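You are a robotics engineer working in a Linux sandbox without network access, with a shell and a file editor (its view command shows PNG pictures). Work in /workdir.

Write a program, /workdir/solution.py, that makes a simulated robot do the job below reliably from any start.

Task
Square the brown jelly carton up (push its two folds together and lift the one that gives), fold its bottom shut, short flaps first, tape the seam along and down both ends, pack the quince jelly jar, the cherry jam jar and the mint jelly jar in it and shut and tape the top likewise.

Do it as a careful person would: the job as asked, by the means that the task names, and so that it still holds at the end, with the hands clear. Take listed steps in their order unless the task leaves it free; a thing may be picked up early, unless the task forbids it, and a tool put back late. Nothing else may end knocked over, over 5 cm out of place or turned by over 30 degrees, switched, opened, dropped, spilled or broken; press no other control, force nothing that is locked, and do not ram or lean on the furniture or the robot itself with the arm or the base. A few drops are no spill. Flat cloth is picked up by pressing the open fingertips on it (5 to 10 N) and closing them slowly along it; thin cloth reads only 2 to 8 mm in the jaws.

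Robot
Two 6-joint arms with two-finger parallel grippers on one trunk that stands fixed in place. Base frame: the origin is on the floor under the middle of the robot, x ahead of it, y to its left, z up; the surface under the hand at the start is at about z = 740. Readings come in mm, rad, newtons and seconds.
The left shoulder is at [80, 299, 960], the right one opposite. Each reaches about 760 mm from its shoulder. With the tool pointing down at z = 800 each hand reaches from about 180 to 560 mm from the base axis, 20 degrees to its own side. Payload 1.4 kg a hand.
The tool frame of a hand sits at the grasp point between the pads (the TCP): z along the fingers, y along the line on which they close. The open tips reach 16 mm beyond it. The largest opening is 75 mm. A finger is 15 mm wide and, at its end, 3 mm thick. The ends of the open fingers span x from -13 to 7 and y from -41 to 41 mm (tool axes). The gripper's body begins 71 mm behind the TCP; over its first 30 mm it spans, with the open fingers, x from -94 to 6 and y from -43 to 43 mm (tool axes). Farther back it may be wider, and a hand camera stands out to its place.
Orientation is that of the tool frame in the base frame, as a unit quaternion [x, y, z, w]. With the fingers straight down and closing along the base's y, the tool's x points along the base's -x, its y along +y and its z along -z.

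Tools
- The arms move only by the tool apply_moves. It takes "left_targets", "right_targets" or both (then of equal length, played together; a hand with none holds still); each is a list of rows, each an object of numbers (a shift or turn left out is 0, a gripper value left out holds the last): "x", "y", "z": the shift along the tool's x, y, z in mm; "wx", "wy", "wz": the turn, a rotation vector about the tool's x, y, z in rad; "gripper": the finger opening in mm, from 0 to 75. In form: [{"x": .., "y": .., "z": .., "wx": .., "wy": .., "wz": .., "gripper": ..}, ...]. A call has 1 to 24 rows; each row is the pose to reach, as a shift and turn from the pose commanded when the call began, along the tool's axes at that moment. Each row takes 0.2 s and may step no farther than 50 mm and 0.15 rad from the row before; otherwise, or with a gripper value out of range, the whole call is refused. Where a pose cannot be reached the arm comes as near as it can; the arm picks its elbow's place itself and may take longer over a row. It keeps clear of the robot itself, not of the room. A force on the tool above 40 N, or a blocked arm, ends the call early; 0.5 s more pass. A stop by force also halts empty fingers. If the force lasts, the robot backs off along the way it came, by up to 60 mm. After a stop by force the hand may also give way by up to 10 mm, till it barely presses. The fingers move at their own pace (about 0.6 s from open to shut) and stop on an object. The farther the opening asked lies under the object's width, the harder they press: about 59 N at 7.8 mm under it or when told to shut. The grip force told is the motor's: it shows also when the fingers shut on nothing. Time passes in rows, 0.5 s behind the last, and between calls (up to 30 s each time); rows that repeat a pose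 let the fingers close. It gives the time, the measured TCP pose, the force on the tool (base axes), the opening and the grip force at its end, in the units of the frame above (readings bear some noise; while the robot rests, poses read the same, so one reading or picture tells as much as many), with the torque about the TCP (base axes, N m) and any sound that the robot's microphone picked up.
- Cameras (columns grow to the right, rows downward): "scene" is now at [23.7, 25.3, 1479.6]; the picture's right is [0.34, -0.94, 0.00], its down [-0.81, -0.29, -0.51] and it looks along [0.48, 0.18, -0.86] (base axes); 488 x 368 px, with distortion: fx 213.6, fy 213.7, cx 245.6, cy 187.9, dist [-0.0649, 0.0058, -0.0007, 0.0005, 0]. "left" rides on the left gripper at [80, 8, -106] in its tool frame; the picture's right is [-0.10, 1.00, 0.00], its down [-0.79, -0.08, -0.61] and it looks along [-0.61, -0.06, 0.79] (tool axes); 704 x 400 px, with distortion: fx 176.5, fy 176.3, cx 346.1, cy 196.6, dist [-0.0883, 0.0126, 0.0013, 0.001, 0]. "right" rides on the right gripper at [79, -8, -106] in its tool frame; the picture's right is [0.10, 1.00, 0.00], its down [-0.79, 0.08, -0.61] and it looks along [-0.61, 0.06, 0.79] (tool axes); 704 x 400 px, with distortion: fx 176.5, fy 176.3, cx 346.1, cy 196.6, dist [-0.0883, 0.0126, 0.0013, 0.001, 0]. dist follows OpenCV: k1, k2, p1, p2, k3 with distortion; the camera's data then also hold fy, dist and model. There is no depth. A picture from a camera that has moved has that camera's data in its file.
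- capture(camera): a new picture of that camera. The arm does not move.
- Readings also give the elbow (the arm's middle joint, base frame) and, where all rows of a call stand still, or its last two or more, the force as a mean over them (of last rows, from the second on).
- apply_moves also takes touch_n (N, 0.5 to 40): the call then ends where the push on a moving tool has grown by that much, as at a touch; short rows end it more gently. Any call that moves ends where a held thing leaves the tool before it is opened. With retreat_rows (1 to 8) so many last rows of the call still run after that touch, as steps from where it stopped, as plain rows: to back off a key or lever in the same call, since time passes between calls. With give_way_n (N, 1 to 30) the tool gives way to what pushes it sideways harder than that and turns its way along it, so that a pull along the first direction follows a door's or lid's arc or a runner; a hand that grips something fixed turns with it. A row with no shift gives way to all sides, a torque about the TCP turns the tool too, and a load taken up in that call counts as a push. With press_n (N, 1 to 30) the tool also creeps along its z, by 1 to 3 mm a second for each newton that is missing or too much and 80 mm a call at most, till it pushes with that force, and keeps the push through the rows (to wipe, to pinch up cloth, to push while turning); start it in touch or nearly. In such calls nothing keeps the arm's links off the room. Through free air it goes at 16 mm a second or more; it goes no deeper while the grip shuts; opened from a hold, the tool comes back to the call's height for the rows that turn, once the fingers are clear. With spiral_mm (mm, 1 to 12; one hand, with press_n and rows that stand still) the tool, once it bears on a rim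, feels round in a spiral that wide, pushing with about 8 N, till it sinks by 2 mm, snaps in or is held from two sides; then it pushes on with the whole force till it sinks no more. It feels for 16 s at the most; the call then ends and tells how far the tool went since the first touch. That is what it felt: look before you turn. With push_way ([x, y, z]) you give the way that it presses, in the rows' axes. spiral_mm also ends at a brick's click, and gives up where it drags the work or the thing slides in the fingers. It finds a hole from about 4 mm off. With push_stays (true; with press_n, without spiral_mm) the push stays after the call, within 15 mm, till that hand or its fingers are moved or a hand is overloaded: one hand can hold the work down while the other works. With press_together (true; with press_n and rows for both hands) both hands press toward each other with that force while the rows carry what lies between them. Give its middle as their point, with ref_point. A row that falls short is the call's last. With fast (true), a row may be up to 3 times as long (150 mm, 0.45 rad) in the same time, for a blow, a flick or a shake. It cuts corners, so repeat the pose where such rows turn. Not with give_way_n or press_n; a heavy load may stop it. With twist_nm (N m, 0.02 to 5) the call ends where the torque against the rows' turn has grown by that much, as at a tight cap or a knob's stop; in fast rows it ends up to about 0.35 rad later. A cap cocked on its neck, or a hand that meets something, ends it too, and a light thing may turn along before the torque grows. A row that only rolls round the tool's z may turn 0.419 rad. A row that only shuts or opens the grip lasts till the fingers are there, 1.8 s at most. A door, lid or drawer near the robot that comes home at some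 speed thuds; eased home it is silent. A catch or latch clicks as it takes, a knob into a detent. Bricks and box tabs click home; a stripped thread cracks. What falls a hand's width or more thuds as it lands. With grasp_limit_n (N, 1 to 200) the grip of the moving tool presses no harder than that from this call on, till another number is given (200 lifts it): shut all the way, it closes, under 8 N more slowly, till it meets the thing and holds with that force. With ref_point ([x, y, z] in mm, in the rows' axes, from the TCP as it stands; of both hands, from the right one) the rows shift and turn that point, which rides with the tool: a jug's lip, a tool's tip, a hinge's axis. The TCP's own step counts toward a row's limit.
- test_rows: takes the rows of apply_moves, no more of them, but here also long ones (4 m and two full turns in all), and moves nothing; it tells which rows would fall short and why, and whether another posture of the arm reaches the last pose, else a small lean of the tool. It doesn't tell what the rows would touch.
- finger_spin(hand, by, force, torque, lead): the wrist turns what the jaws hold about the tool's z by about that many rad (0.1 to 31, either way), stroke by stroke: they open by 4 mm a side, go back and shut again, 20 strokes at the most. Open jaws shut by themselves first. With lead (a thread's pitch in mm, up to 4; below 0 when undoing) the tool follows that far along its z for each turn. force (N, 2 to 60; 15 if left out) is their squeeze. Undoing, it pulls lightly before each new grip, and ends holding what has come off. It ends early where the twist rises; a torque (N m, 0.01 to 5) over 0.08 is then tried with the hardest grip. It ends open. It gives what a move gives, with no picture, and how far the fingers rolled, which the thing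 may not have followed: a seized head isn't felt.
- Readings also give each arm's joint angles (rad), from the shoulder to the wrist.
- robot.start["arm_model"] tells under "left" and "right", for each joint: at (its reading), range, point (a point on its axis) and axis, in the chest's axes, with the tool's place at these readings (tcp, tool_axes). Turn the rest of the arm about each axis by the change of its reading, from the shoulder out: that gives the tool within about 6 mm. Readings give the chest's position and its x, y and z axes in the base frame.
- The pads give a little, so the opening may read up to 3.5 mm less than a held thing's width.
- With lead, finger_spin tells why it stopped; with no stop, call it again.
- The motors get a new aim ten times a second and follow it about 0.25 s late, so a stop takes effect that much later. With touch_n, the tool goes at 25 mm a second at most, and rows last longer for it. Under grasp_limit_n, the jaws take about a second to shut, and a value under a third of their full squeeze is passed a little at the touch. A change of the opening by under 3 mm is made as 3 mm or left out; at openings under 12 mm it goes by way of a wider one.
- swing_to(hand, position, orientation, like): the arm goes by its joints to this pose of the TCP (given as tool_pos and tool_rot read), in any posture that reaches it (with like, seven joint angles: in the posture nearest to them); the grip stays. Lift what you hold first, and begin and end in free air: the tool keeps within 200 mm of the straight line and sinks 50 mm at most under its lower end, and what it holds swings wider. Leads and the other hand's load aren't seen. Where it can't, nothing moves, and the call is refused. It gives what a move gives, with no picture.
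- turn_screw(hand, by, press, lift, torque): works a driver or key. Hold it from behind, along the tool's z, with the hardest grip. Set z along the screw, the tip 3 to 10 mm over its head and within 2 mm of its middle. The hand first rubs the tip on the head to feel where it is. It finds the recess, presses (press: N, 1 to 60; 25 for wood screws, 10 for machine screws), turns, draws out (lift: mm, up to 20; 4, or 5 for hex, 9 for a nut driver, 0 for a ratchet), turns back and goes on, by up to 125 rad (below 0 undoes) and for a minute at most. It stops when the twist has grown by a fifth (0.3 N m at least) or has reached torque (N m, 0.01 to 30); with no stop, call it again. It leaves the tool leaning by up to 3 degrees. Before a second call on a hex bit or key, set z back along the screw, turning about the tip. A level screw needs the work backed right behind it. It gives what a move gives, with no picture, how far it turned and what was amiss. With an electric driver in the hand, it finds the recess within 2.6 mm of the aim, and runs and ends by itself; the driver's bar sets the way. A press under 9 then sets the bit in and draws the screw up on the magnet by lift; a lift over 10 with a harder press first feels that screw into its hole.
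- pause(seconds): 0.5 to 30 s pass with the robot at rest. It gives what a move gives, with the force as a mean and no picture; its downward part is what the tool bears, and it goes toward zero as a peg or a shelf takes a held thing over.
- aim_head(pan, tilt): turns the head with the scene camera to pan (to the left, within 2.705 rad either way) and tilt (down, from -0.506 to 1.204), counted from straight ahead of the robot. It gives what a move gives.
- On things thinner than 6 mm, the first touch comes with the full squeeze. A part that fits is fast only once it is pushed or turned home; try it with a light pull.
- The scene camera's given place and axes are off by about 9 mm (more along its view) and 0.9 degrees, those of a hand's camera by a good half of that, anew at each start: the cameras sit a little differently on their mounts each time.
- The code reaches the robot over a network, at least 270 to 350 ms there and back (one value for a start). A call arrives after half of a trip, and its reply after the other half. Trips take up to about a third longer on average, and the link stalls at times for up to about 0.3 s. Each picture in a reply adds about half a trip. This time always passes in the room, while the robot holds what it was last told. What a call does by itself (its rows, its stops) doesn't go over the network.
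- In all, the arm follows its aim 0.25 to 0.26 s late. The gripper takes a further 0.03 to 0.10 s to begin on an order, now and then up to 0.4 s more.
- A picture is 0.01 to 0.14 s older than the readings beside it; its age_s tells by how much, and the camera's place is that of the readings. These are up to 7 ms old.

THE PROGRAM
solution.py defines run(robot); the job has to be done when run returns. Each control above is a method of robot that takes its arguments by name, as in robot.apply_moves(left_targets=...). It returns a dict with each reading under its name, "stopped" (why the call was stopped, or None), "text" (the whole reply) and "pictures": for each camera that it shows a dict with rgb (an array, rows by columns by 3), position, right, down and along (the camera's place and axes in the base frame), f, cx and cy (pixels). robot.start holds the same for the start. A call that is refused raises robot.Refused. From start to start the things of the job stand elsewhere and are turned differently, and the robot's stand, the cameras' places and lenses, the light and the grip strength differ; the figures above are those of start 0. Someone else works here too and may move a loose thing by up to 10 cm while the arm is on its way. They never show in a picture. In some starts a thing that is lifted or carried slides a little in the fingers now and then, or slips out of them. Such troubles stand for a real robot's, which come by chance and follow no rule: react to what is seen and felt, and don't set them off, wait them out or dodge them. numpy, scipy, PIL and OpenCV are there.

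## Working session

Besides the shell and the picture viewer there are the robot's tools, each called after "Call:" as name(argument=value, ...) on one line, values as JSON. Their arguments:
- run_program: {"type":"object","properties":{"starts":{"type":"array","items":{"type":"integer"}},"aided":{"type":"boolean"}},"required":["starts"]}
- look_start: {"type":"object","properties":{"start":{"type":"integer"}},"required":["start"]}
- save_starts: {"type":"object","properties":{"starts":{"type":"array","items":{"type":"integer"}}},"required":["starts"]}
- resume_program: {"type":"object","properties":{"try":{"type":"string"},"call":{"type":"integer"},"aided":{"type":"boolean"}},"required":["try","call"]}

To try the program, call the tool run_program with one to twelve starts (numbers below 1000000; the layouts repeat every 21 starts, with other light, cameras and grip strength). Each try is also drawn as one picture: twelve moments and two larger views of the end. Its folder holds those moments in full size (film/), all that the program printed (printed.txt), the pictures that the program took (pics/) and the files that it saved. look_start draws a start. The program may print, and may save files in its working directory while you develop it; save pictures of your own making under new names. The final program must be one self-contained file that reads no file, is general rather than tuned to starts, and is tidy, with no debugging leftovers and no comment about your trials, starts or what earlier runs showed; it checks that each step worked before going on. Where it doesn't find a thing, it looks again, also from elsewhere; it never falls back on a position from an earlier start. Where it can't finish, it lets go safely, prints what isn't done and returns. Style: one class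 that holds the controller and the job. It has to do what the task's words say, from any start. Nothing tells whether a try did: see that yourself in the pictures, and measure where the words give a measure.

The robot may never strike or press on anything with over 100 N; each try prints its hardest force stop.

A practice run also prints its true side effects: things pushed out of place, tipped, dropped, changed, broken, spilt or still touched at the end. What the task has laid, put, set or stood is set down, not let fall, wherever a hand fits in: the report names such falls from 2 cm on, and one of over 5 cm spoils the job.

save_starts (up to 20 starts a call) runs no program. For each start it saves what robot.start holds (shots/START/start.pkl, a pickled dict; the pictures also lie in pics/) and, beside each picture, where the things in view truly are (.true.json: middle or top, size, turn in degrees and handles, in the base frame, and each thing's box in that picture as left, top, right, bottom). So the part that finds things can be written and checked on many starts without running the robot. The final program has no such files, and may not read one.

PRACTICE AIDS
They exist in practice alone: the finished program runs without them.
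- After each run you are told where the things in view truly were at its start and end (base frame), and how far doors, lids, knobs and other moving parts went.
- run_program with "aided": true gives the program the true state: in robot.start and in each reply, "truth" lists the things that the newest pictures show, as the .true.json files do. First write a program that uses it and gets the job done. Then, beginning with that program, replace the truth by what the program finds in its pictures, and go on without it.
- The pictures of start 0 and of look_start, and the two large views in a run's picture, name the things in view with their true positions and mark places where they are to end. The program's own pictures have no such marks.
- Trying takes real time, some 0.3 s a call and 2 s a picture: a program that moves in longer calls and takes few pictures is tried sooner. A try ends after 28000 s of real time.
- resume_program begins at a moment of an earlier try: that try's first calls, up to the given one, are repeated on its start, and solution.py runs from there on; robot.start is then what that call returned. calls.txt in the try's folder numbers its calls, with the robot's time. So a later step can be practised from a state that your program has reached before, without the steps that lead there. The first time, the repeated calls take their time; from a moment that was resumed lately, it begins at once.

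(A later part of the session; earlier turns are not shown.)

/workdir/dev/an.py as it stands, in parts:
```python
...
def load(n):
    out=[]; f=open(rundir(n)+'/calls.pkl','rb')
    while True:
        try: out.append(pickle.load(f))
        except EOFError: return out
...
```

```bash
cd /workdir && cat dev/base.py dev/vis.py dev/e5.py mk.sh lg.sh v.py
```

```text
import json, pickle
HANDS=('left','right'); UP=np.array([0,0,1.])
class Rec:
    def __init__(s,robot):
        s._r=robot; s.start=robot.start; s.Refused=robot.Refused; s._f=open('calls.pkl','wb'); s.n=0
        s._dump('start',{},robot.start)
    def _dump(s,name,kw,r):
        pickle.dump((name,kw,r),s._f); s._f.flush()
    def __getattr__(s,name):
        def f(**kw):
            r=getattr(s._r,name)(**kw); s.n+=1; s._dump(name,kw,r); return r
        return f
class Base:
    def __init__(s, robot, cal=None, resume=None):
        robot=Rec(robot); s.r=robot; s.last=robot.start; s.logf=open('log.txt','w'); s.take(robot.start)
        x=json.load(open('/workdir/dev/cal.json')).get(str(cal),{})
        s.model={h:Model(h,x.get(h)) for h in HANDS}; s.loads={h:[] for h in HANDS}; s.bias={h:np.zeros(6) for h in HANDS}; s.quiet=False
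        if resume:
            import glob
            st=pickle.load(open(glob.glob('/workdir/runs/%s*/state_%s.pkl'%resume)[0],'rb')); s.cmd,s.goal,s.loads,s.bias,s.mem,s.r.n,s.last=st
        else:
            s.cmd={h:s.meas(h) for h in HANDS}; s.goal={h:s.pose(h) for h in HANDS}; s.mem={}
    def save(s,name):
        s.log('SAVE',name,'call',s.r.n); pickle.dump((s.cmd,s.goal,s.loads,s.bias,s.mem,s.r.n,s.last),open('state_%s.pkl'%name,'wb'))
    def log(s,*a):
        print(*a,file=s.logf,flush=True)
    def meas(s,h):
        return np.array(s.last[h+'_tool_pos']),Rot.from_quat(s.last[h+'_tool_rot']).as_matrix()
    def q(s,h): return ik(h,*s.meas(h))[0]
    def pose(s,h): return s.model[h].pose(s.q(h),s.loads[h])
    def force(s,h):
        q=s.q(h); tau=KP*(q-ik(h,*s.cmd[h])[0])-torques(h,q,s.loads[h])
        J=np.array([torques(h,q,[((0,0,10),e)]) for e in np.eye(3)]).T; W=1/np.array([.4,.5,.5,.2,.06,.06])
        return np.linalg.lstsq(J*W[:,None],tau*W,rcond=None)[0]
    def report(s,hs):
        extra=[l for l in s.last['text'].split('\n') if not l.startswith(('left_','right_','chest','head','clock')) and 'joints allow' not in l]
        for h in hs:
            p,R=s.pose(h); pc,Rc=s.goal[h]
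            if not s.quiet: s.log('#%d'%s.r.n,h[0],pc.round().astype(int),'err',(p-pc).round().astype(int),np.degrees(Rot.from_matrix(R@Rc.T).as_rotvec()).round().astype(int),'F',np.round(s.last[h+'_ft_force']).astype(int),s.force(h).round().astype(int),'g',s.last[h+'_grip_width'])
        if extra or s.last['stopped']: s.log('   !!',s.last['stopped'],extra)
    def path(s,paths,step=36,astep=0.12,**kw):
        """paths: hand -> list of (p,R,grip[,push]) waypoints of equal length; push = (point in tool axes, force exerted)"""
        hs=list(paths); cur={h:s.goal[h] for h in hs}; dense={h:[] for h in hs}
        for k in range(len(paths[hs[0]])):
            n=1
            for h in hs:
                p,R=paths[h][k][:2]
                n=max(n,np.ceil(np.linalg.norm(np.array(p)-cur[h][0])/step),np.ceil(Rot.from_matrix(cur[h][1].T@R).magnitude()/astep))
            n=int(n)
            for h in hs:
                p,R,g=paths[h][k][:3]; p=np.array(p,float); p0,R0=cur[h]; w=Rot.from_matrix(R0.T@R).as_rotvec()
                loads=s.loads[h]+[(pt,-np.array(F,float)) for pt,F in paths[h][k][3:]]
                for i in range(1,n+1):
                    pp,RR=p0+(p-p0)*i/n,R0@rv(w*i/n); q,m=s.model[h].joints(pp,RR,loads)
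                    q=q-torques(h,q,loads)/KP+s.bias[h]
                    m=min(m,(q-LO).min(),(HI-q).min())
                    if m<0: s.log('LIMIT',h,pp.round(),q.round(2),round(m,2)); q=np.clip(q,LO+.01,HI-.01)
                    dense[h].append((q,g))
                cur[h]=(p,R)
        rows={h:[] for h in hs}; prev={h:ik(h,*s.cmd[h])[0] for h in hs}
        for k in range(len(dense[hs[0]])):
            n=1
            for h in hs:
                a,b=fk(h,prev[h]),fk(h,dense[h][k][0])
                n=int(max(n,np.ceil(np.linalg.norm(a[0]-b[0])/45),np.ceil(Rot.from_matrix(a[1].T@b[1]).magnitude()/.14)))
            for h in hs:
                q,g=dense[h][k]; rows[h]+=[(*fk(h,prev[h]+(q-prev[h])*i/n),g) for i in range(1,n+1)]; prev[h]=q
        s.goal.update(cur); N=len(rows[hs[0]])
        for a in range(0,N,24):
            args={}
            for h in hs:
                p0,R0=s.cmd[h]; args[h+'_targets']=L=[]
                for p,R,g in rows[h][a:a+24]:
                    row=dict(zip(['x','y','z','wx','wy','wz'],map(float,np.r_[R0.T@(p-p0),Rot.from_matrix(R0.T@R).as_rotvec()])))
                    if g is not None: row['gripper']=float(g)
                    L.append(row)
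            s.last=s.r.apply_moves(**args,**kw); s.take(s.last)
            for h in hs: s.cmd[h]=rows[h][a:a+24][-1][:2]
            bad=s.last['stopped'] or 'out of reach' in s.last['text']
            if bad or a+24>=N: s.report(hs)
            if bad:
                for h in hs: s.cmd[h]=s.meas(h); s.goal[h]=s.pose(h)
                return False
        return True
    def joint(s,h,p,R,g=None,**kw):
        M=s.model[h]; q0=M.joints(*s.goal[h])[0]; q1,m=M.joints(np.array(p,float),R)
        if m<0: s.log('UNREACHABLE',h,p,q1); return False
        n=1
        while True:
            P=[M.pose(q0+(q1-q0)*i/n) for i in range(n+1)]
            if all(np.linalg.norm(a[0]-b[0])<42 and Rot.from_matrix(a[1].T@b[1]).magnitude()<0.13 for a,b in zip(P,P[1:])): break
            n+=1
        return s.path({h:[(*x,g) for x in P[1:]]},step=44,astep=0.135,**kw)
    def move(s,h,p,R=None,g=None,push=None,**kw):
        return s.path({h:[(p,s.goal[h][1] if R is None else R,g)+((push,) if push else ())]},**kw)
    def settle(s,*hs):
        for h in hs: s.bias[h]=s.bias[h]+0.7*(s.model[h].joints(*s.goal[h],s.loads[h])[0]-s.q(h))
        s.path({h:[(*s.goal[h],None)] for h in hs})
    def grip(s,h,g,**kw):
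        return s.path({h:[(*s.goal[h],g)]*2},**kw)
    def look(s,*cams):
        for cam in cams:
            r=s.r.capture(camera=cam); s.take(r)
        return r['pictures'][cam]
    def take(s,r):
        s.truth={t['name'].replace('brown jelly carton ','') :t for t in r.get('truth',[])}
    def angles(s):
        s.log('  ANG',' '.join('%s=%d'%(''.join(w[0] for w in k.split()),t['now']) for k,t in sorted(s.truth.items()) if 'now' in t),*[(t['centre'],t['yaw'],t['tilt']) for k,t in s.truth.items() if k=='brown jelly carton'])
DOWN=frame([0,0,-1],[0,1,0])
def carry(c,h,a,b,R=DOWN,R2=DOWN,z=775):
    c.joint(h,[*a,880],R,75); c.move(h,[*a,z]); c.grip(h,0,grasp_limit_n=35); c.move(h,[*a,880]); c.joint(h,[*b,880],R2); c.log('grip',c.last[h+'_grip_width']); c.move(h,[*b,z+1],step=20); c.grip(h,75,grasp_limit_n=200); c.move(h,[*b,900])
def side(s,tilt,u=np.array([0,-1.,0])):
    t=np.radians(tilt); z=s*u*np.sin(t)-UP*np.cos(t); x=-np.cross(UP,u)
    return np.column_stack([x,np.cross(z,x),z])
def tcp(tip,R): return np.array(tip,float)-16*R[:,2]
TIP=(0,0,15)
import cv2
from scipy.optimize import least_squares
UP=np.array([0,0,1.])
class View:
    def __init__(s,pic):
        s.rgb=pic['rgb']; s.R=Rot.from_matrix(np.column_stack([pic['right'],pic['down'],pic['along']])).as_matrix(); s.t=np.array(pic['position'],float)
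        s.f=np.array([pic['f'],pic.get('fy',pic['f'])]); s.c=np.array([pic['cx'],pic['cy']]); s.dist=np.array(pic['dist'],float)
        im=cv2.GaussianBlur(s.rgb.astype(np.float32),(0,0),0.6)+2
        lg=np.log(im); rb=lg[...,0]-lg[...,2]; gm=lg[...,1]-(lg[...,0]+lg[...,2])/2
        s.lum=np.log(im.mean(2))
        ok=(im.mean(2)>60)&(im.max(2)<245)&(np.abs(rb)<0.35)
        a=np.percentile(rb[ok],25); b=np.median(gm[ok&(rb<a+0.05)])
        s.warm=rb-a; s.green=gm-b
        s.opp=(im[...,0]*np.exp(-a)-im[...,2])
    def distort(s,x):
        k1,k2,p1,p2,k3=s.dist; r2=(x**2).sum(-1,keepdims=True); a,b=x[...,:1],x[...,1:]
        return x*(1+r2*(k1+r2*(k2+r2*k3)))+np.concatenate([2*p1*a*b+p2*(r2+2*a*a),p1*(r2+2*b*b)+2*p2*a*b],-1)
    def project(s,P,R=None,t=None):
        X=(np.asarray(P)-(s.t if t is None else t))@(s.R if R is None else R)
        x=X[...,:2]/np.maximum(X[...,2:],1e-3+np.linalg.norm(X[...,:2],axis=-1,keepdims=True)/3.5)
        return s.distort(x)*s.f+s.c
    def rays(s,uv):
        d=(np.asarray(uv,float)-s.c)/s.f; x=d.copy()
        for _ in range(25): x+=0.7*(d-s.distort(x))
        v=np.concatenate([x,np.ones_like(x[...,:1])],-1)@s.R.T
        return v/np.linalg.norm(v,axis=-1,keepdims=True)
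    def on_plane(s,uv,z):
        v=s.rays(uv); return s.t+v*((z-s.t[2])/np.minimum(v[...,2:],-1e-3))
    def sample(s,img,uv):
        u=np.asarray(uv,np.float32).reshape(-1,uv.shape[-2],2)
        return cv2.remap(img,u[...,0],u[...,1],cv2.INTER_LINEAR,borderMode=cv2.BORDER_REPLICATE).reshape(uv.shape[:-1]+img.shape[2:])
    def inside(s,uv,m=3):
        h,w=s.lum.shape
        return (uv[...,0]>m)&(uv[...,0]<w-1-m)&(uv[...,1]>m)&(uv[...,1]<h-1-m)

def carton_panels(open_deg,flaps):
    """Mid-surface rectangles (origin, edge a, edge b) in the carton's frame: x along the front wall, y to the top flaps, z inward from the front wall's outer face."""
    t=np.radians(open_deg); e=np.array([np.cos(t),0,np.sin(t)]); X=np.array([1.,0,0]); Y=np.array([0,1.,0])
    a=np.array([-110,0,3.]); corners=[a,a+220*X,a+220*X+150*e,a+150*e]
    walls=[]; fl=[]
    for k in range(4):
        p,q=corners[k],corners[(k+1)%4]; d=unit(q-p); inward=np.cross(d,Y); L=np.linalg.norm(q-p); h=46.75 if k%2 else 50.5
        walls.append((p-1.5*inward-h*Y,d*L,2*h*Y))
        for j,sg in enumerate((-1,1)):
            f=np.radians(flaps[4*j+k]); way=sg*Y*np.cos(f)+inward*np.sin(f); out=sg*Y*np.sin(f)-inward*np.cos(f)
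            fl.append((p+sg*h*Y+1.5*out+2*d,d*(L-4),76*way))
    return np.array(walls+fl[0::2]+fl[1::2])

def hits(panels,o,d):
    """distances along rays d from o to every panel (inf where missed)"""
    O,A,B=panels[:,0],panels[:,1],panels[:,2]; N=np.cross(A,B)
    with np.errstate(all='ignore'):
        t=((O-o)*N).sum(1)/(d@N.T)
        a=(((o-O)*A).sum(1)+t*(d@A.T))/(A*A).sum(1); b=(((o-O)*B).sum(1)+t*(d@B.T))/(B*B).sum(1)
    return np.where((t>0)&(a>=0)&(a<=1)&(b>=0)&(b<=1),t,np.inf)
def run(robot):
    c=Base(robot,6,('008','ready'))
    u=np.array([0,-1.,0]); o=np.array([408,66,740.]); RL=side(1,50); RR=side(-1,50)
    def ang():
        T=c.truth; c.log('   ',[(k,T[k]['now'],T[k]['centre']) for k in('left wall','back wall') if k in T]); return T['left wall']['now']
    def wp(t,f,r=150,out=1):
        t=np.radians(t); e=u*np.cos(t)+UP*np.sin(t); n=u*np.sin(t)-UP*np.cos(t)
        return (tcp(o-111*u+1*UP,RL),RL,0,(TIP,f*u-UP)),(tcp(o+110*u+3*UP+(r+1)*e+out*n,RR),RR,0,(TIP,-f*u))
    def go(*W,**kw): c.path({'left':[w[0] for w in W],'right':[w[1] for w in W]},**kw)
    go(wp(1.5,3),wp(1.5,10)); go(wp(6,12)); ang()
    for f in(15,18,21,24,27,30):
        go(wp(6,f))
        if ang()>3.5: break
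    go(wp(7,10),wp(10,7),wp(15,5)); ang()
    go(wp(25,4),wp(35,4)); ang(); c.look('scene','right')
    go(wp(45,3,148,3),wp(55,3,145,4),wp(65,3,140,5)); ang()
    go(wp(65,0,140,30)); ang(); c.last=c.r.pause(seconds=3); c.take(c.last); ang()
    go(wp(60,0,125,5),wp(70,2,125,5),wp(80,2,125,5),wp(90,2,125,5),wp(100,2,125,5)); ang(); c.look('scene','right','left')
    go(wp(90,0,125,25)); ang(); c.last=c.r.pause(seconds=3); c.take(c.last); ang(); c.look('scene'); c.angles()
    c.save('square')
#!/bin/bash
cd /workdir; (sed '/^if __name__/,$d' dev/kin.py; cat dev/arm.py dev/base.py; cat "$@") > solution.py; python3 -m py_compile solution.py
#!/bin/bash
cat $(ls -dt /workdir/runs/${1:-}* | head -1)/log.txt
#!/usr/bin/env python3
"""v.py run cols scale name[:x0,y0,x1,y1] ...  (hand pictures are turned by 180 degrees; crop applies after turning)"""
import sys,glob,cv2,numpy as np
run=sorted(glob.glob('/workdir/runs/%s*'%sys.argv[1]))[-1] if sys.argv[1]!='L' else sorted(glob.glob('/workdir/runs/*'),key=lambda x:int(x.split('/')[-1].split('_')[0]))[-1]
cols=int(sys.argv[2]); sc=float(sys.argv[3]); ims=[]
for a in sys.argv[4:]:
    n,_,crop=a.partition(':')
    for f in sorted(glob.glob(run+'/pics/'+n+'*.png')) or sorted(glob.glob(run+'/'+n+'*.png')):
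        if '000_' in f and n.startswith('*'): continue
        i=cv2.imread(f)
        if '/pics/' in f and 'scene' not in f: i=cv2.rotate(i,cv2.ROTATE_180)
        if crop:
            x0,y0,x1,y1=map(int,crop.split(',')); i=i[y0:y1,x0:x1]
        i=cv2.resize(i,None,fx=sc,fy=sc,interpolation=cv2.INTER_CUBIC if sc>1 else cv2.INTER_AREA)
        cv2.putText(i,f.split('/')[-1][:-4],(3,14),cv2.FONT_HERSHEY_SIMPLEX,0.5,(0,255,255),1)
        ims.append(i)
h=max(i.shape[0] for i in ims); w=max(i.shape[1] for i in ims); rows=(len(ims)+cols-1)//cols
M=np.zeros((rows*h,min(cols,len(ims))*w,3),np.uint8)
for k,i in enumerate(ims):
    r,c=divmod(k,cols); M[r*h:r*h+i.shape[0],c*w:c*w+i.shape[1]]=i
cv2.imwrite('/workdir/tmp/m.png',M); print(run,len(ims),M.shape)
```

```bash
cd /workdir && cat runs/010_start6/log.txt; ls runs/010_start6 runs/010_start6/pics runs/010_start6/film; cat runs/010_start6/printed.txt | head; python3 - <<'E'
import json
for t in json.load(open('shots/6/pics/000_scene.true.json')) if True else []:
    print(t)
E
```

```text
#40 l [408 189 751] err [ 0 -2  1] [-1  0  0] F [ 3 11  1] [ 0 10  1] g 0.0
#40 r [ 408 -207  756] err [-2  4  0] [1 0 0] F [  2 -10  -1] [ 0 -9 -1] g 0.0
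#41 l [408 189 751] err [ 1 -3  1] [-1  0  0] F [-2 11  3] [ 0 12  0] g 0.0
#41 r [ 408 -207  768] err [-2  3 -2] [1 0 0] F [  2 -11  -2] [  0 -11  -2] g 0.0
    [('left wall', 2.0, [409.0, 102.0, 750.0]), ('back wall', 178.0, [409.0, -83.0, 757.0])]
#42 l [408 189 751] err [ 1 -3  2] [-1  0  0] F [ 6 14 -1] [ 1 15  0] g 0.0
#42 r [ 408 -207  768] err [-2  4 -1] [1 0 0] F [  1 -12  -1] [  0 -14  -2] g 0.0
    [('left wall', 2.0, [409.0, 102.0, 750.0]), ('back wall', 178.0, [409.0, -83.0, 758.0])]
#43 l [408 189 751] err [ 1 -5  2] [-1  0  0] F [ 1 17  1] [ 1 18 -1] g 0.0
#43 r [ 408 -207  768] err [-2  5  1] [1 0 1] F [  2 -17  -2] [  0 -18  -2] g 0.0
    [('left wall', 5.7, [409.0, 102.0, 753.0]), ('back wall', 174.3, [410.0, -83.0, 761.0])]
#44 l [408 189 751] err [ 1 -2  1] [-1  0  0] F [-3  4  3] [0 5 1] g 0.0
#44 r [ 408 -202  791] err [ 0 -1 -3] [1 0 0] F [ 0 -4 -1] [ 0 -5  0] g 0.0
    [('left wall', 5.8, [410.0, 102.0, 757.0]), ('back wall', 174.2, [410.0, -82.0, 774.0])]
#45 l [408 189 751] err [1 1 1] [-1  0  0] F [-1  5  3] [0 5 2] g 0.0
#45 r [ 408 -181  839] err [  5 -11  -3] [-1 -1 -1] F [ 0 -9  1] [ 0 -8  1] g 0.0
    [('left wall', 5.8, [411.0, 107.0, 766.0]), ('back wall', 174.2, [414.0, -73.0, 807.0])]
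#48 l [408 189 751] err [2 6 0] [0 0 0] F [0 6 3] [-1  6  3] g 0.0
#48 r [ 408 -120  879] err [ 4 -4  4] [-1  0 -1] F [ 2 -5  4] [ 0 -6  0] g 0.0
    [('left wall', 58.8, [413.0, 147.0, 809.0]), ('back wall', 121.2, [414.0, -4.0, 874.0])]
#49 l [408 189 751] err [2 7 0] [0 0 1] F [0 4 2] [-1  3  3] g 0.0
#49 r [ 408 -143  868] err [ 3 -4  1] [-1  0  0] F [-2  0  1] [ 0 -1  0] g 0.0
    [('left wall', 49.2, [414.0, 137.0, 802.0]), ('back wall', 130.8, [413.0, -24.0, 860.0])]
    [('left wall', 49.0, [414.0, 136.0, 802.0]), ('back wall', 131.0, [414.0, -24.0, 860.0])]
#51 l [408 189 751] err [2 6 0] [0 0 1] F [0 4 1] [0 5 3] g 0.0
#51 r [408 -39 878] err [ 3  8 23] [ 5 -1  1] F [-4 -2  4] [ 0 -2  6] g 0.0
    [('left wall', 97.5, [413.0, 195.0, 821.0]), ('back wall', 82.5, [414.0, 92.0, 896.0])]
#55 l [408 189 751] err [2 6 0] [0 0 1] F [4 6 0] [0 3 3] g 0.0
#55 r [408 -81 879] err [ 5  6 21] [4 0 0] F [-1 -1  5] [-1 -1  7] g 0.0
    [('left wall', 80.6, [413.0, 173.0, 820.0]), ('back wall', 99.4, [414.0, 48.0, 894.0])]
    [('left wall', 80.6, [413.0, 173.0, 820.0]), ('back wall', 99.4, [414.0, 48.0, 894.0])]
  ANG bbf=0 btf=0 bw=99 fbf=0 lbf=0 ltf=0 lw=80 rbf=0 rtf=0 rw=80 ([414.0, 74.0, 743.0], -90.0, 1)
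SAVE square call 57
runs/010_start6:
calls.pkl
calls.txt
film
film.png
log.txt
pics
printed.txt
solution.py
state_square.pkl

runs/010_start6/film:
00_0s.png
01_14s.png
02_20s.png
03_32s.png
04_47s.png
05_59s.png
06_64s.png
07_75s.png
08_82s.png
09_92s.png
10_98s.png
11_98s.png

runs/010_start6/pics:
051_scene.json
051_scene.png
059_scene.json
059_scene.png
060_right.json
060_right.png
066_scene.json
066_scene.png
067_right.json
067_right.png
068_left.json
068_left.png
072_scene.json
072_scene.png
time_s
things
```

```bash
cd /workdir && ./v.py 010 2 1.5 '*'
```

```text
/workdir/runs/010_start6 7 (2400, 2112, 3)
```

View /workdir/tmp/m.png

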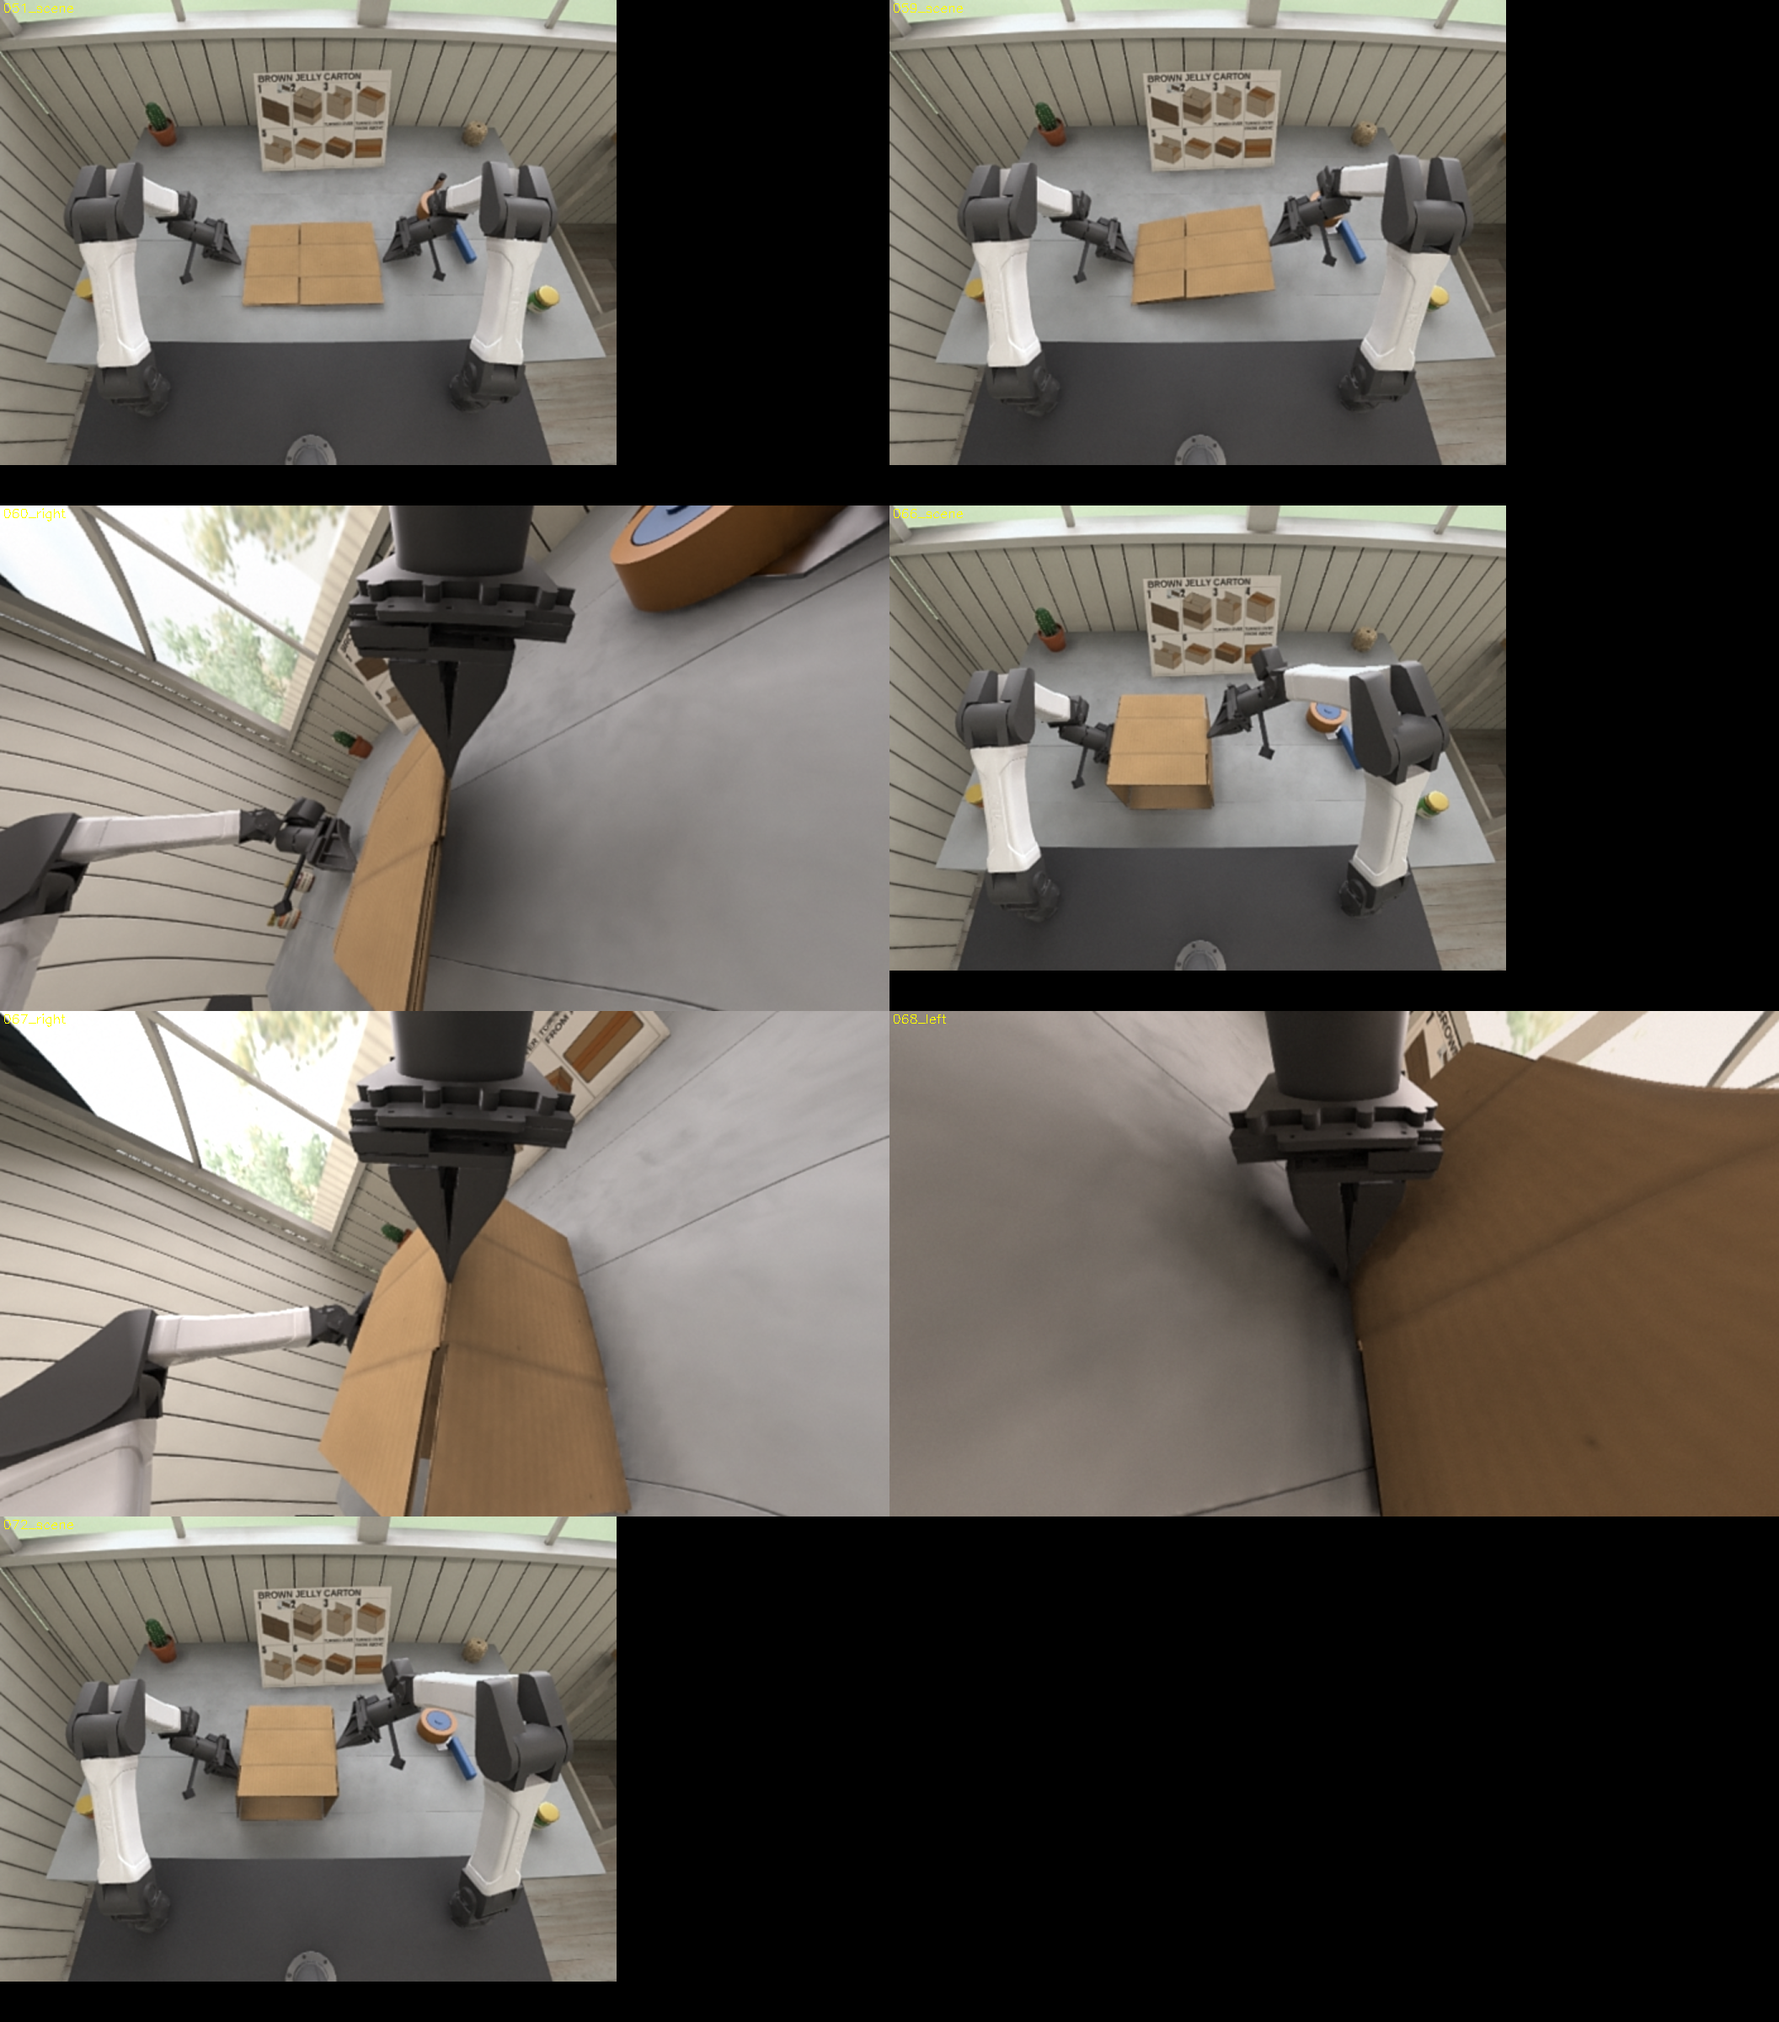

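```bash
cd /workdir && python3 - <<'E'
import json
d=json.load(open('shots/6/pics/000_scene.true.json'))
for t in d['things']: print(t)
E
cat start0/pics/000_scene.json
```

```text
{'name': 'quince jelly jar', 'centre': [517.0, 249.0, 776.0], 'size': [54.0, 54.0, 72.0], 'yaw': 7.0, 'tilt': 0, 'foot_top_z': [740.0, 812.0]}
{'name': 'brown jelly carton inside', 'top': [435.0, 36.0, 818.0], 'size': [208.0, 138.0], 'yaw': -104.0}
{'name': 'cherry jam jar', 'centre': [635.0, -6.0, 776.0], 'size': [54.0, 54.0, 72.0], 'yaw': -33.0, 'tilt': 0, 'foot_top_z': [740.0, 812.0], 'box': [221, 144, 236, 166]}
{'name': 'mint jelly jar', 'centre': [336.0, -267.0, 776.0], 'size': [54.0, 54.0, 72.0], 'yaw': -78.0, 'tilt': 0, 'foot_top_z': [740.0, 812.0], 'box': [303, 206, 324, 229]}
{'name': 'brown jelly carton back bottom flap', 'centre': [356.0, -99.0, 751.0], 'handles': [[318.0, -126.0, 751.0]], 'moves': 'turns', 'axis': [-0.24, -0.97, 0.0], 'pivot': [393.0, -108.0, 751.0], 'now': 0.0, 'shut_open': [90.0, 0.0], 'box': [229, 207, 294, 235]}
{'name': 'brown jelly carton left bottom flap', 'centre': [404.0, 80.0, 748.0], 'handles': [[369.0, 63.0, 749.0]], 'moves': 'turns', 'axis': [-0.24, -0.97, 0.03], 'pivot': [441.0, 70.0, 748.0], 'now': 0.0, 'shut_open': [90.0, 0.0], 'box': [186, 201, 231, 225]}
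{'name': 'brown jelly carton back wall', 'centre': [442.0, -121.0, 751.0], 'moves': 'turns', 'axis': [-0.97, 0.24, 0.0], 'pivot': [415.0, -227.0, 749.0], 'now': 178.0, 'shut_open': [90.0, 0.0], 'box': [232, 182, 296, 215]}
{'name': 'brown jelly carton front bottom flap', 'centre': [392.0, 46.0, 742.0], 'handles': [[372.0, 88.0, 742.0]], 'moves': 'turns', 'axis': [0.24, 0.97, 0.0], 'pivot': [429.0, 37.0, 742.0], 'now': 0.0, 'shut_open': [90.0, 0.0], 'box': [186, 207, 248, 230]}
{'name': 'brown jelly carton left wall', 'centre': [487.0, 59.0, 748.0], 'moves': 'turns', 'axis': [-0.97, 0.24, 0.0], 'pivot': [468.0, -14.0, 749.0], 'now': 2.0, 'shut_open': [90.0, 0.0], 'box': [191, 180, 236, 206]}
{'name': 'brown jelly carton back top flap', 'centre': [528.0, -142.0, 751.0], 'handles': [[557.0, -149.0, 751.0]], 'moves': 'turns', 'axis': [0.24, 0.97, 0.0], 'pivot': [491.0, -133.0, 751.0], 'now': 0.0, 'shut_open': [90.0, 0.0], 'box': [237, 167, 295, 190]}
{'name': 'brown jelly carton left top flap', 'centre': [569.0, 38.0, 748.0], 'handles': [[598.0, 31.0, 748.0]], 'moves': 'turns', 'axis': [0.24, 0.97, -0.03], 'pivot': [532.0, 48.0, 748.0], 'now': 0.0, 'shut_open': [90.0, 0.0], 'box': [199, 164, 238, 183]}
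{'name': 'blue tape gun', 'centre': [539.0, -406.0, 769.0], 'size': [307.0, 125.0, 58.0], 'yaw': 10.0, 'tilt': 0, 'foot_top_z': [740.0, 798.0], 'handles': [[450.0, -439.0, 769.0]], 'box': [312, 149, 361, 202]}
{"position": [23.7, 25.3, 1479.6], "right": [0.342, -0.9397, 0.0], "down": [-0.8069, -0.2936, -0.5125], "along": [0.4816, 0.1753, -0.8587], "f": 213.6, "cx": 245.6, "cy": 187.9, "fy": 213.7, "dist": [-0.0649, 0.0058, -0.0007, 0.0005, 0], "model": "radial", "age_s": 0.045}
```

```bash
cd /workdir && python3 - <<'E'
import json,glob
for s in range(20):
    T={}
    for f in glob.glob('shots/%d/pics/*.true.json'%s):
        for t in json.load(open(f))['things']: T[t['name']]=t
    g=T.get('blue tape gun'); c=T.get('brown jelly carton inside')
    print(s, g and (g['centre'][:2],g['yaw'],g['size'],g['handles'][0][:2]), c and (c['top'][:2],c['yaw'],c['size']), [T[k]['centre'][:2] for k in T if 'jar' in k])
E
ls runs/004_start6/pics runs/005_start6/pics | grep png; cat dev/e2.py
```

```text
0 None ([494.0, 92.0], 8.0, [208.0, 138.0]) [[372.0, 409.0], [264.0, 201.0], [477.0, -93.0]]
1 None ([476.0, -138.0], -90.0, [208.0, 138.0]) [[481.0, 163.0], [571.0, 134.0], [349.0, -183.0]]
2 None ([431.0, 179.0], -62.0, [208.0, 138.0]) [[328.0, 112.0], [430.0, 440.0], [641.0, -50.0]]
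3 None ([461.0, -137.0], -83.0, [208.0, 138.0]) [[329.0, -117.0], [556.0, 61.0], [435.0, -468.0]]
4 None ([494.0, 168.0], -124.0, [208.0, 138.0]) [[346.0, 211.0], [486.0, 344.0], [514.0, -170.0]]
5 None ([440.0, 136.0], -110.0, [208.0, 138.0]) [[434.0, 376.0], [568.0, 309.0], [321.0, -145.0]]
6 ([539.0, -406.0], 10.0, [307.0, 125.0, 58.0], [450.0, -439.0]) ([435.0, 36.0], -104.0, [208.0, 138.0]) [[517.0, 249.0], [635.0, -6.0], [336.0, -267.0]]
7 None ([430.0, 1.0], -58.0, [208.0, 138.0]) [[488.0, 300.0], [666.0, 246.0], [383.0, -269.0]]
8 None ([414.0, -8.0], -112.0, [208.0, 138.0]) [[499.0, 202.0], [639.0, 112.0], [588.0, -303.0]]
9 None ([521.0, -200.0], -127.0, [208.0, 138.0]) [[501.0, 48.0], [308.0, -180.0], [299.0, -549.0]]
10 None ([463.0, 188.0], -62.0, [208.0, 138.0]) [[367.0, 50.0], [517.0, 378.0], [451.0, -70.0]]
11 ([306.0, -527.0], -35.0, [307.0, 125.0, 58.0], [220.0, -487.0]) ([548.0, -180.0], -152.0, [208.0, 138.0]) [[514.0, -2.0], [689.0, -18.0], [401.0, -95.0]]
12 None ([537.0, 10.0], 163.0, [208.0, 138.0]) [[760.0, 237.0], [544.0, 261.0], [490.0, -302.0]]
13 None ([474.0, 192.0], -126.0, [208.0, 138.0]) [[332.0, 233.0], [479.0, 371.0], [362.0, -189.0]]
14 ([539.0, -406.0], 10.0, [307.0, 125.0, 58.0], [450.0, -439.0]) ([410.0, 52.0], -179.0, [208.0, 138.0]) [[594.0, 201.0], [392.0, 242.0], [393.0, -243.0]]
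15 None ([457.0, -151.0], -96.0, [208.0, 138.0]) [[607.0, 189.0], [512.0, 142.0], [268.0, -332.0]]
16 None ([531.0, 155.0], 179.0, [208.0, 138.0]) [[440.0, 344.0], [648.0, 319.0], [526.0, -114.0]]
17 ([539.0, -406.0], 10.0, [307.0, 125.0, 58.0], [450.0, -439.0]) ([477.0, 42.0], -94.0, [208.0, 138.0]) [[378.0, 227.0], [695.0, 165.0], [485.0, -277.0]]
18 None ([407.0, -49.0], -75.0, [208.0, 138.0]) [[640.0, 177.0], [465.0, 223.0], [316.0, -172.0]]
19 None ([506.0, -40.0], -117.0, [208.0, 138.0]) [[526.0, 181.0], [671.0, 142.0], [293.0, -161.0]]
000_left.png
000_right.png
000_scene.png
005_left.png
007_left.png
010_left.png
014_right.png
016_right.png
018_right.png
021_right.png
025_right.png
000_left.png
000_right.png
000_scene.png
003_scene.png
004_left.png
005_right.png
012_left.png
013_right.png
020_scene.png
021_left.png
022_right.png
029_scene.png
030_left.png
031_right.png
def run(robot):
    c=Base(robot)
    robot.aim_head(pan=0,tilt=1.0)
    yaw=np.radians(-104); u=np.array([np.cos(yaw),np.sin(yaw),0]); Z=np.array([0,0,1.]); w=np.cross(Z,u)
    o=np.array([478,25,740.])
    def pose(s,tilt):
        t=np.radians(tilt); z=s*u*np.sin(t)-Z*np.cos(t); x=-w
        return np.column_stack([x,np.cross(z,x),z])
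    RL=pose(1,40); RR=pose(-1,40)
    def tcp(tip,R): return tip-16*R[:,2]
    for h,R,p in(('left',RL,o-125*u),('right',RR,o+275*u)):
        c.log(h,ik(h,tcp(p,R),R))
    c.path({'left':[(tcp(o-125*u+120*Z,RL),RL,0),(tcp(o-125*u+25*Z,RL),RL,0)],'right':[(tcp(o+275*u+120*Z,RR),RR,0),(tcp(o+275*u+25*Z,RR),RR,0)]})
    c.look('scene'); c.angles(); c.look('left'); c.look('right')
    for z in(15,10,5,0,-5):
        c.path({'left':[(tcp(o-125*u+z*Z,RL),RL,0)],'right':[(tcp(o+275*u+z*Z,RR),RR,0)]})
    c.look('left'); c.look('right')
    for d in(10,15,20,25,30):
        c.path({'left':[(tcp(o-(125-d)*u-2*Z,RL),RL,0)],'right':[(tcp(o+(275-d)*u,RR),RR,0)]}); c.angles()
    c.look('scene'); c.angles(); c.look('left'); c.look('right')
    for a in(3,6,10,20,30):
        t=np.radians(a)
        c.path({'right':[(tcp(o+110*u+135*(u*np.cos(t)+Z*np.sin(t)),RR),RR,0)]}); c.angles()
    c.look('scene'); c.angles(); c.look('left'); c.look('right')
```

```bash
cd /workdir && ./v.py 004 2 1.3 014 016 018 021 025 && grep -c . runs/004_start6/calls.txt
```

```text
/workdir/runs/004_start6 5 (1560, 1830, 3)
20
```

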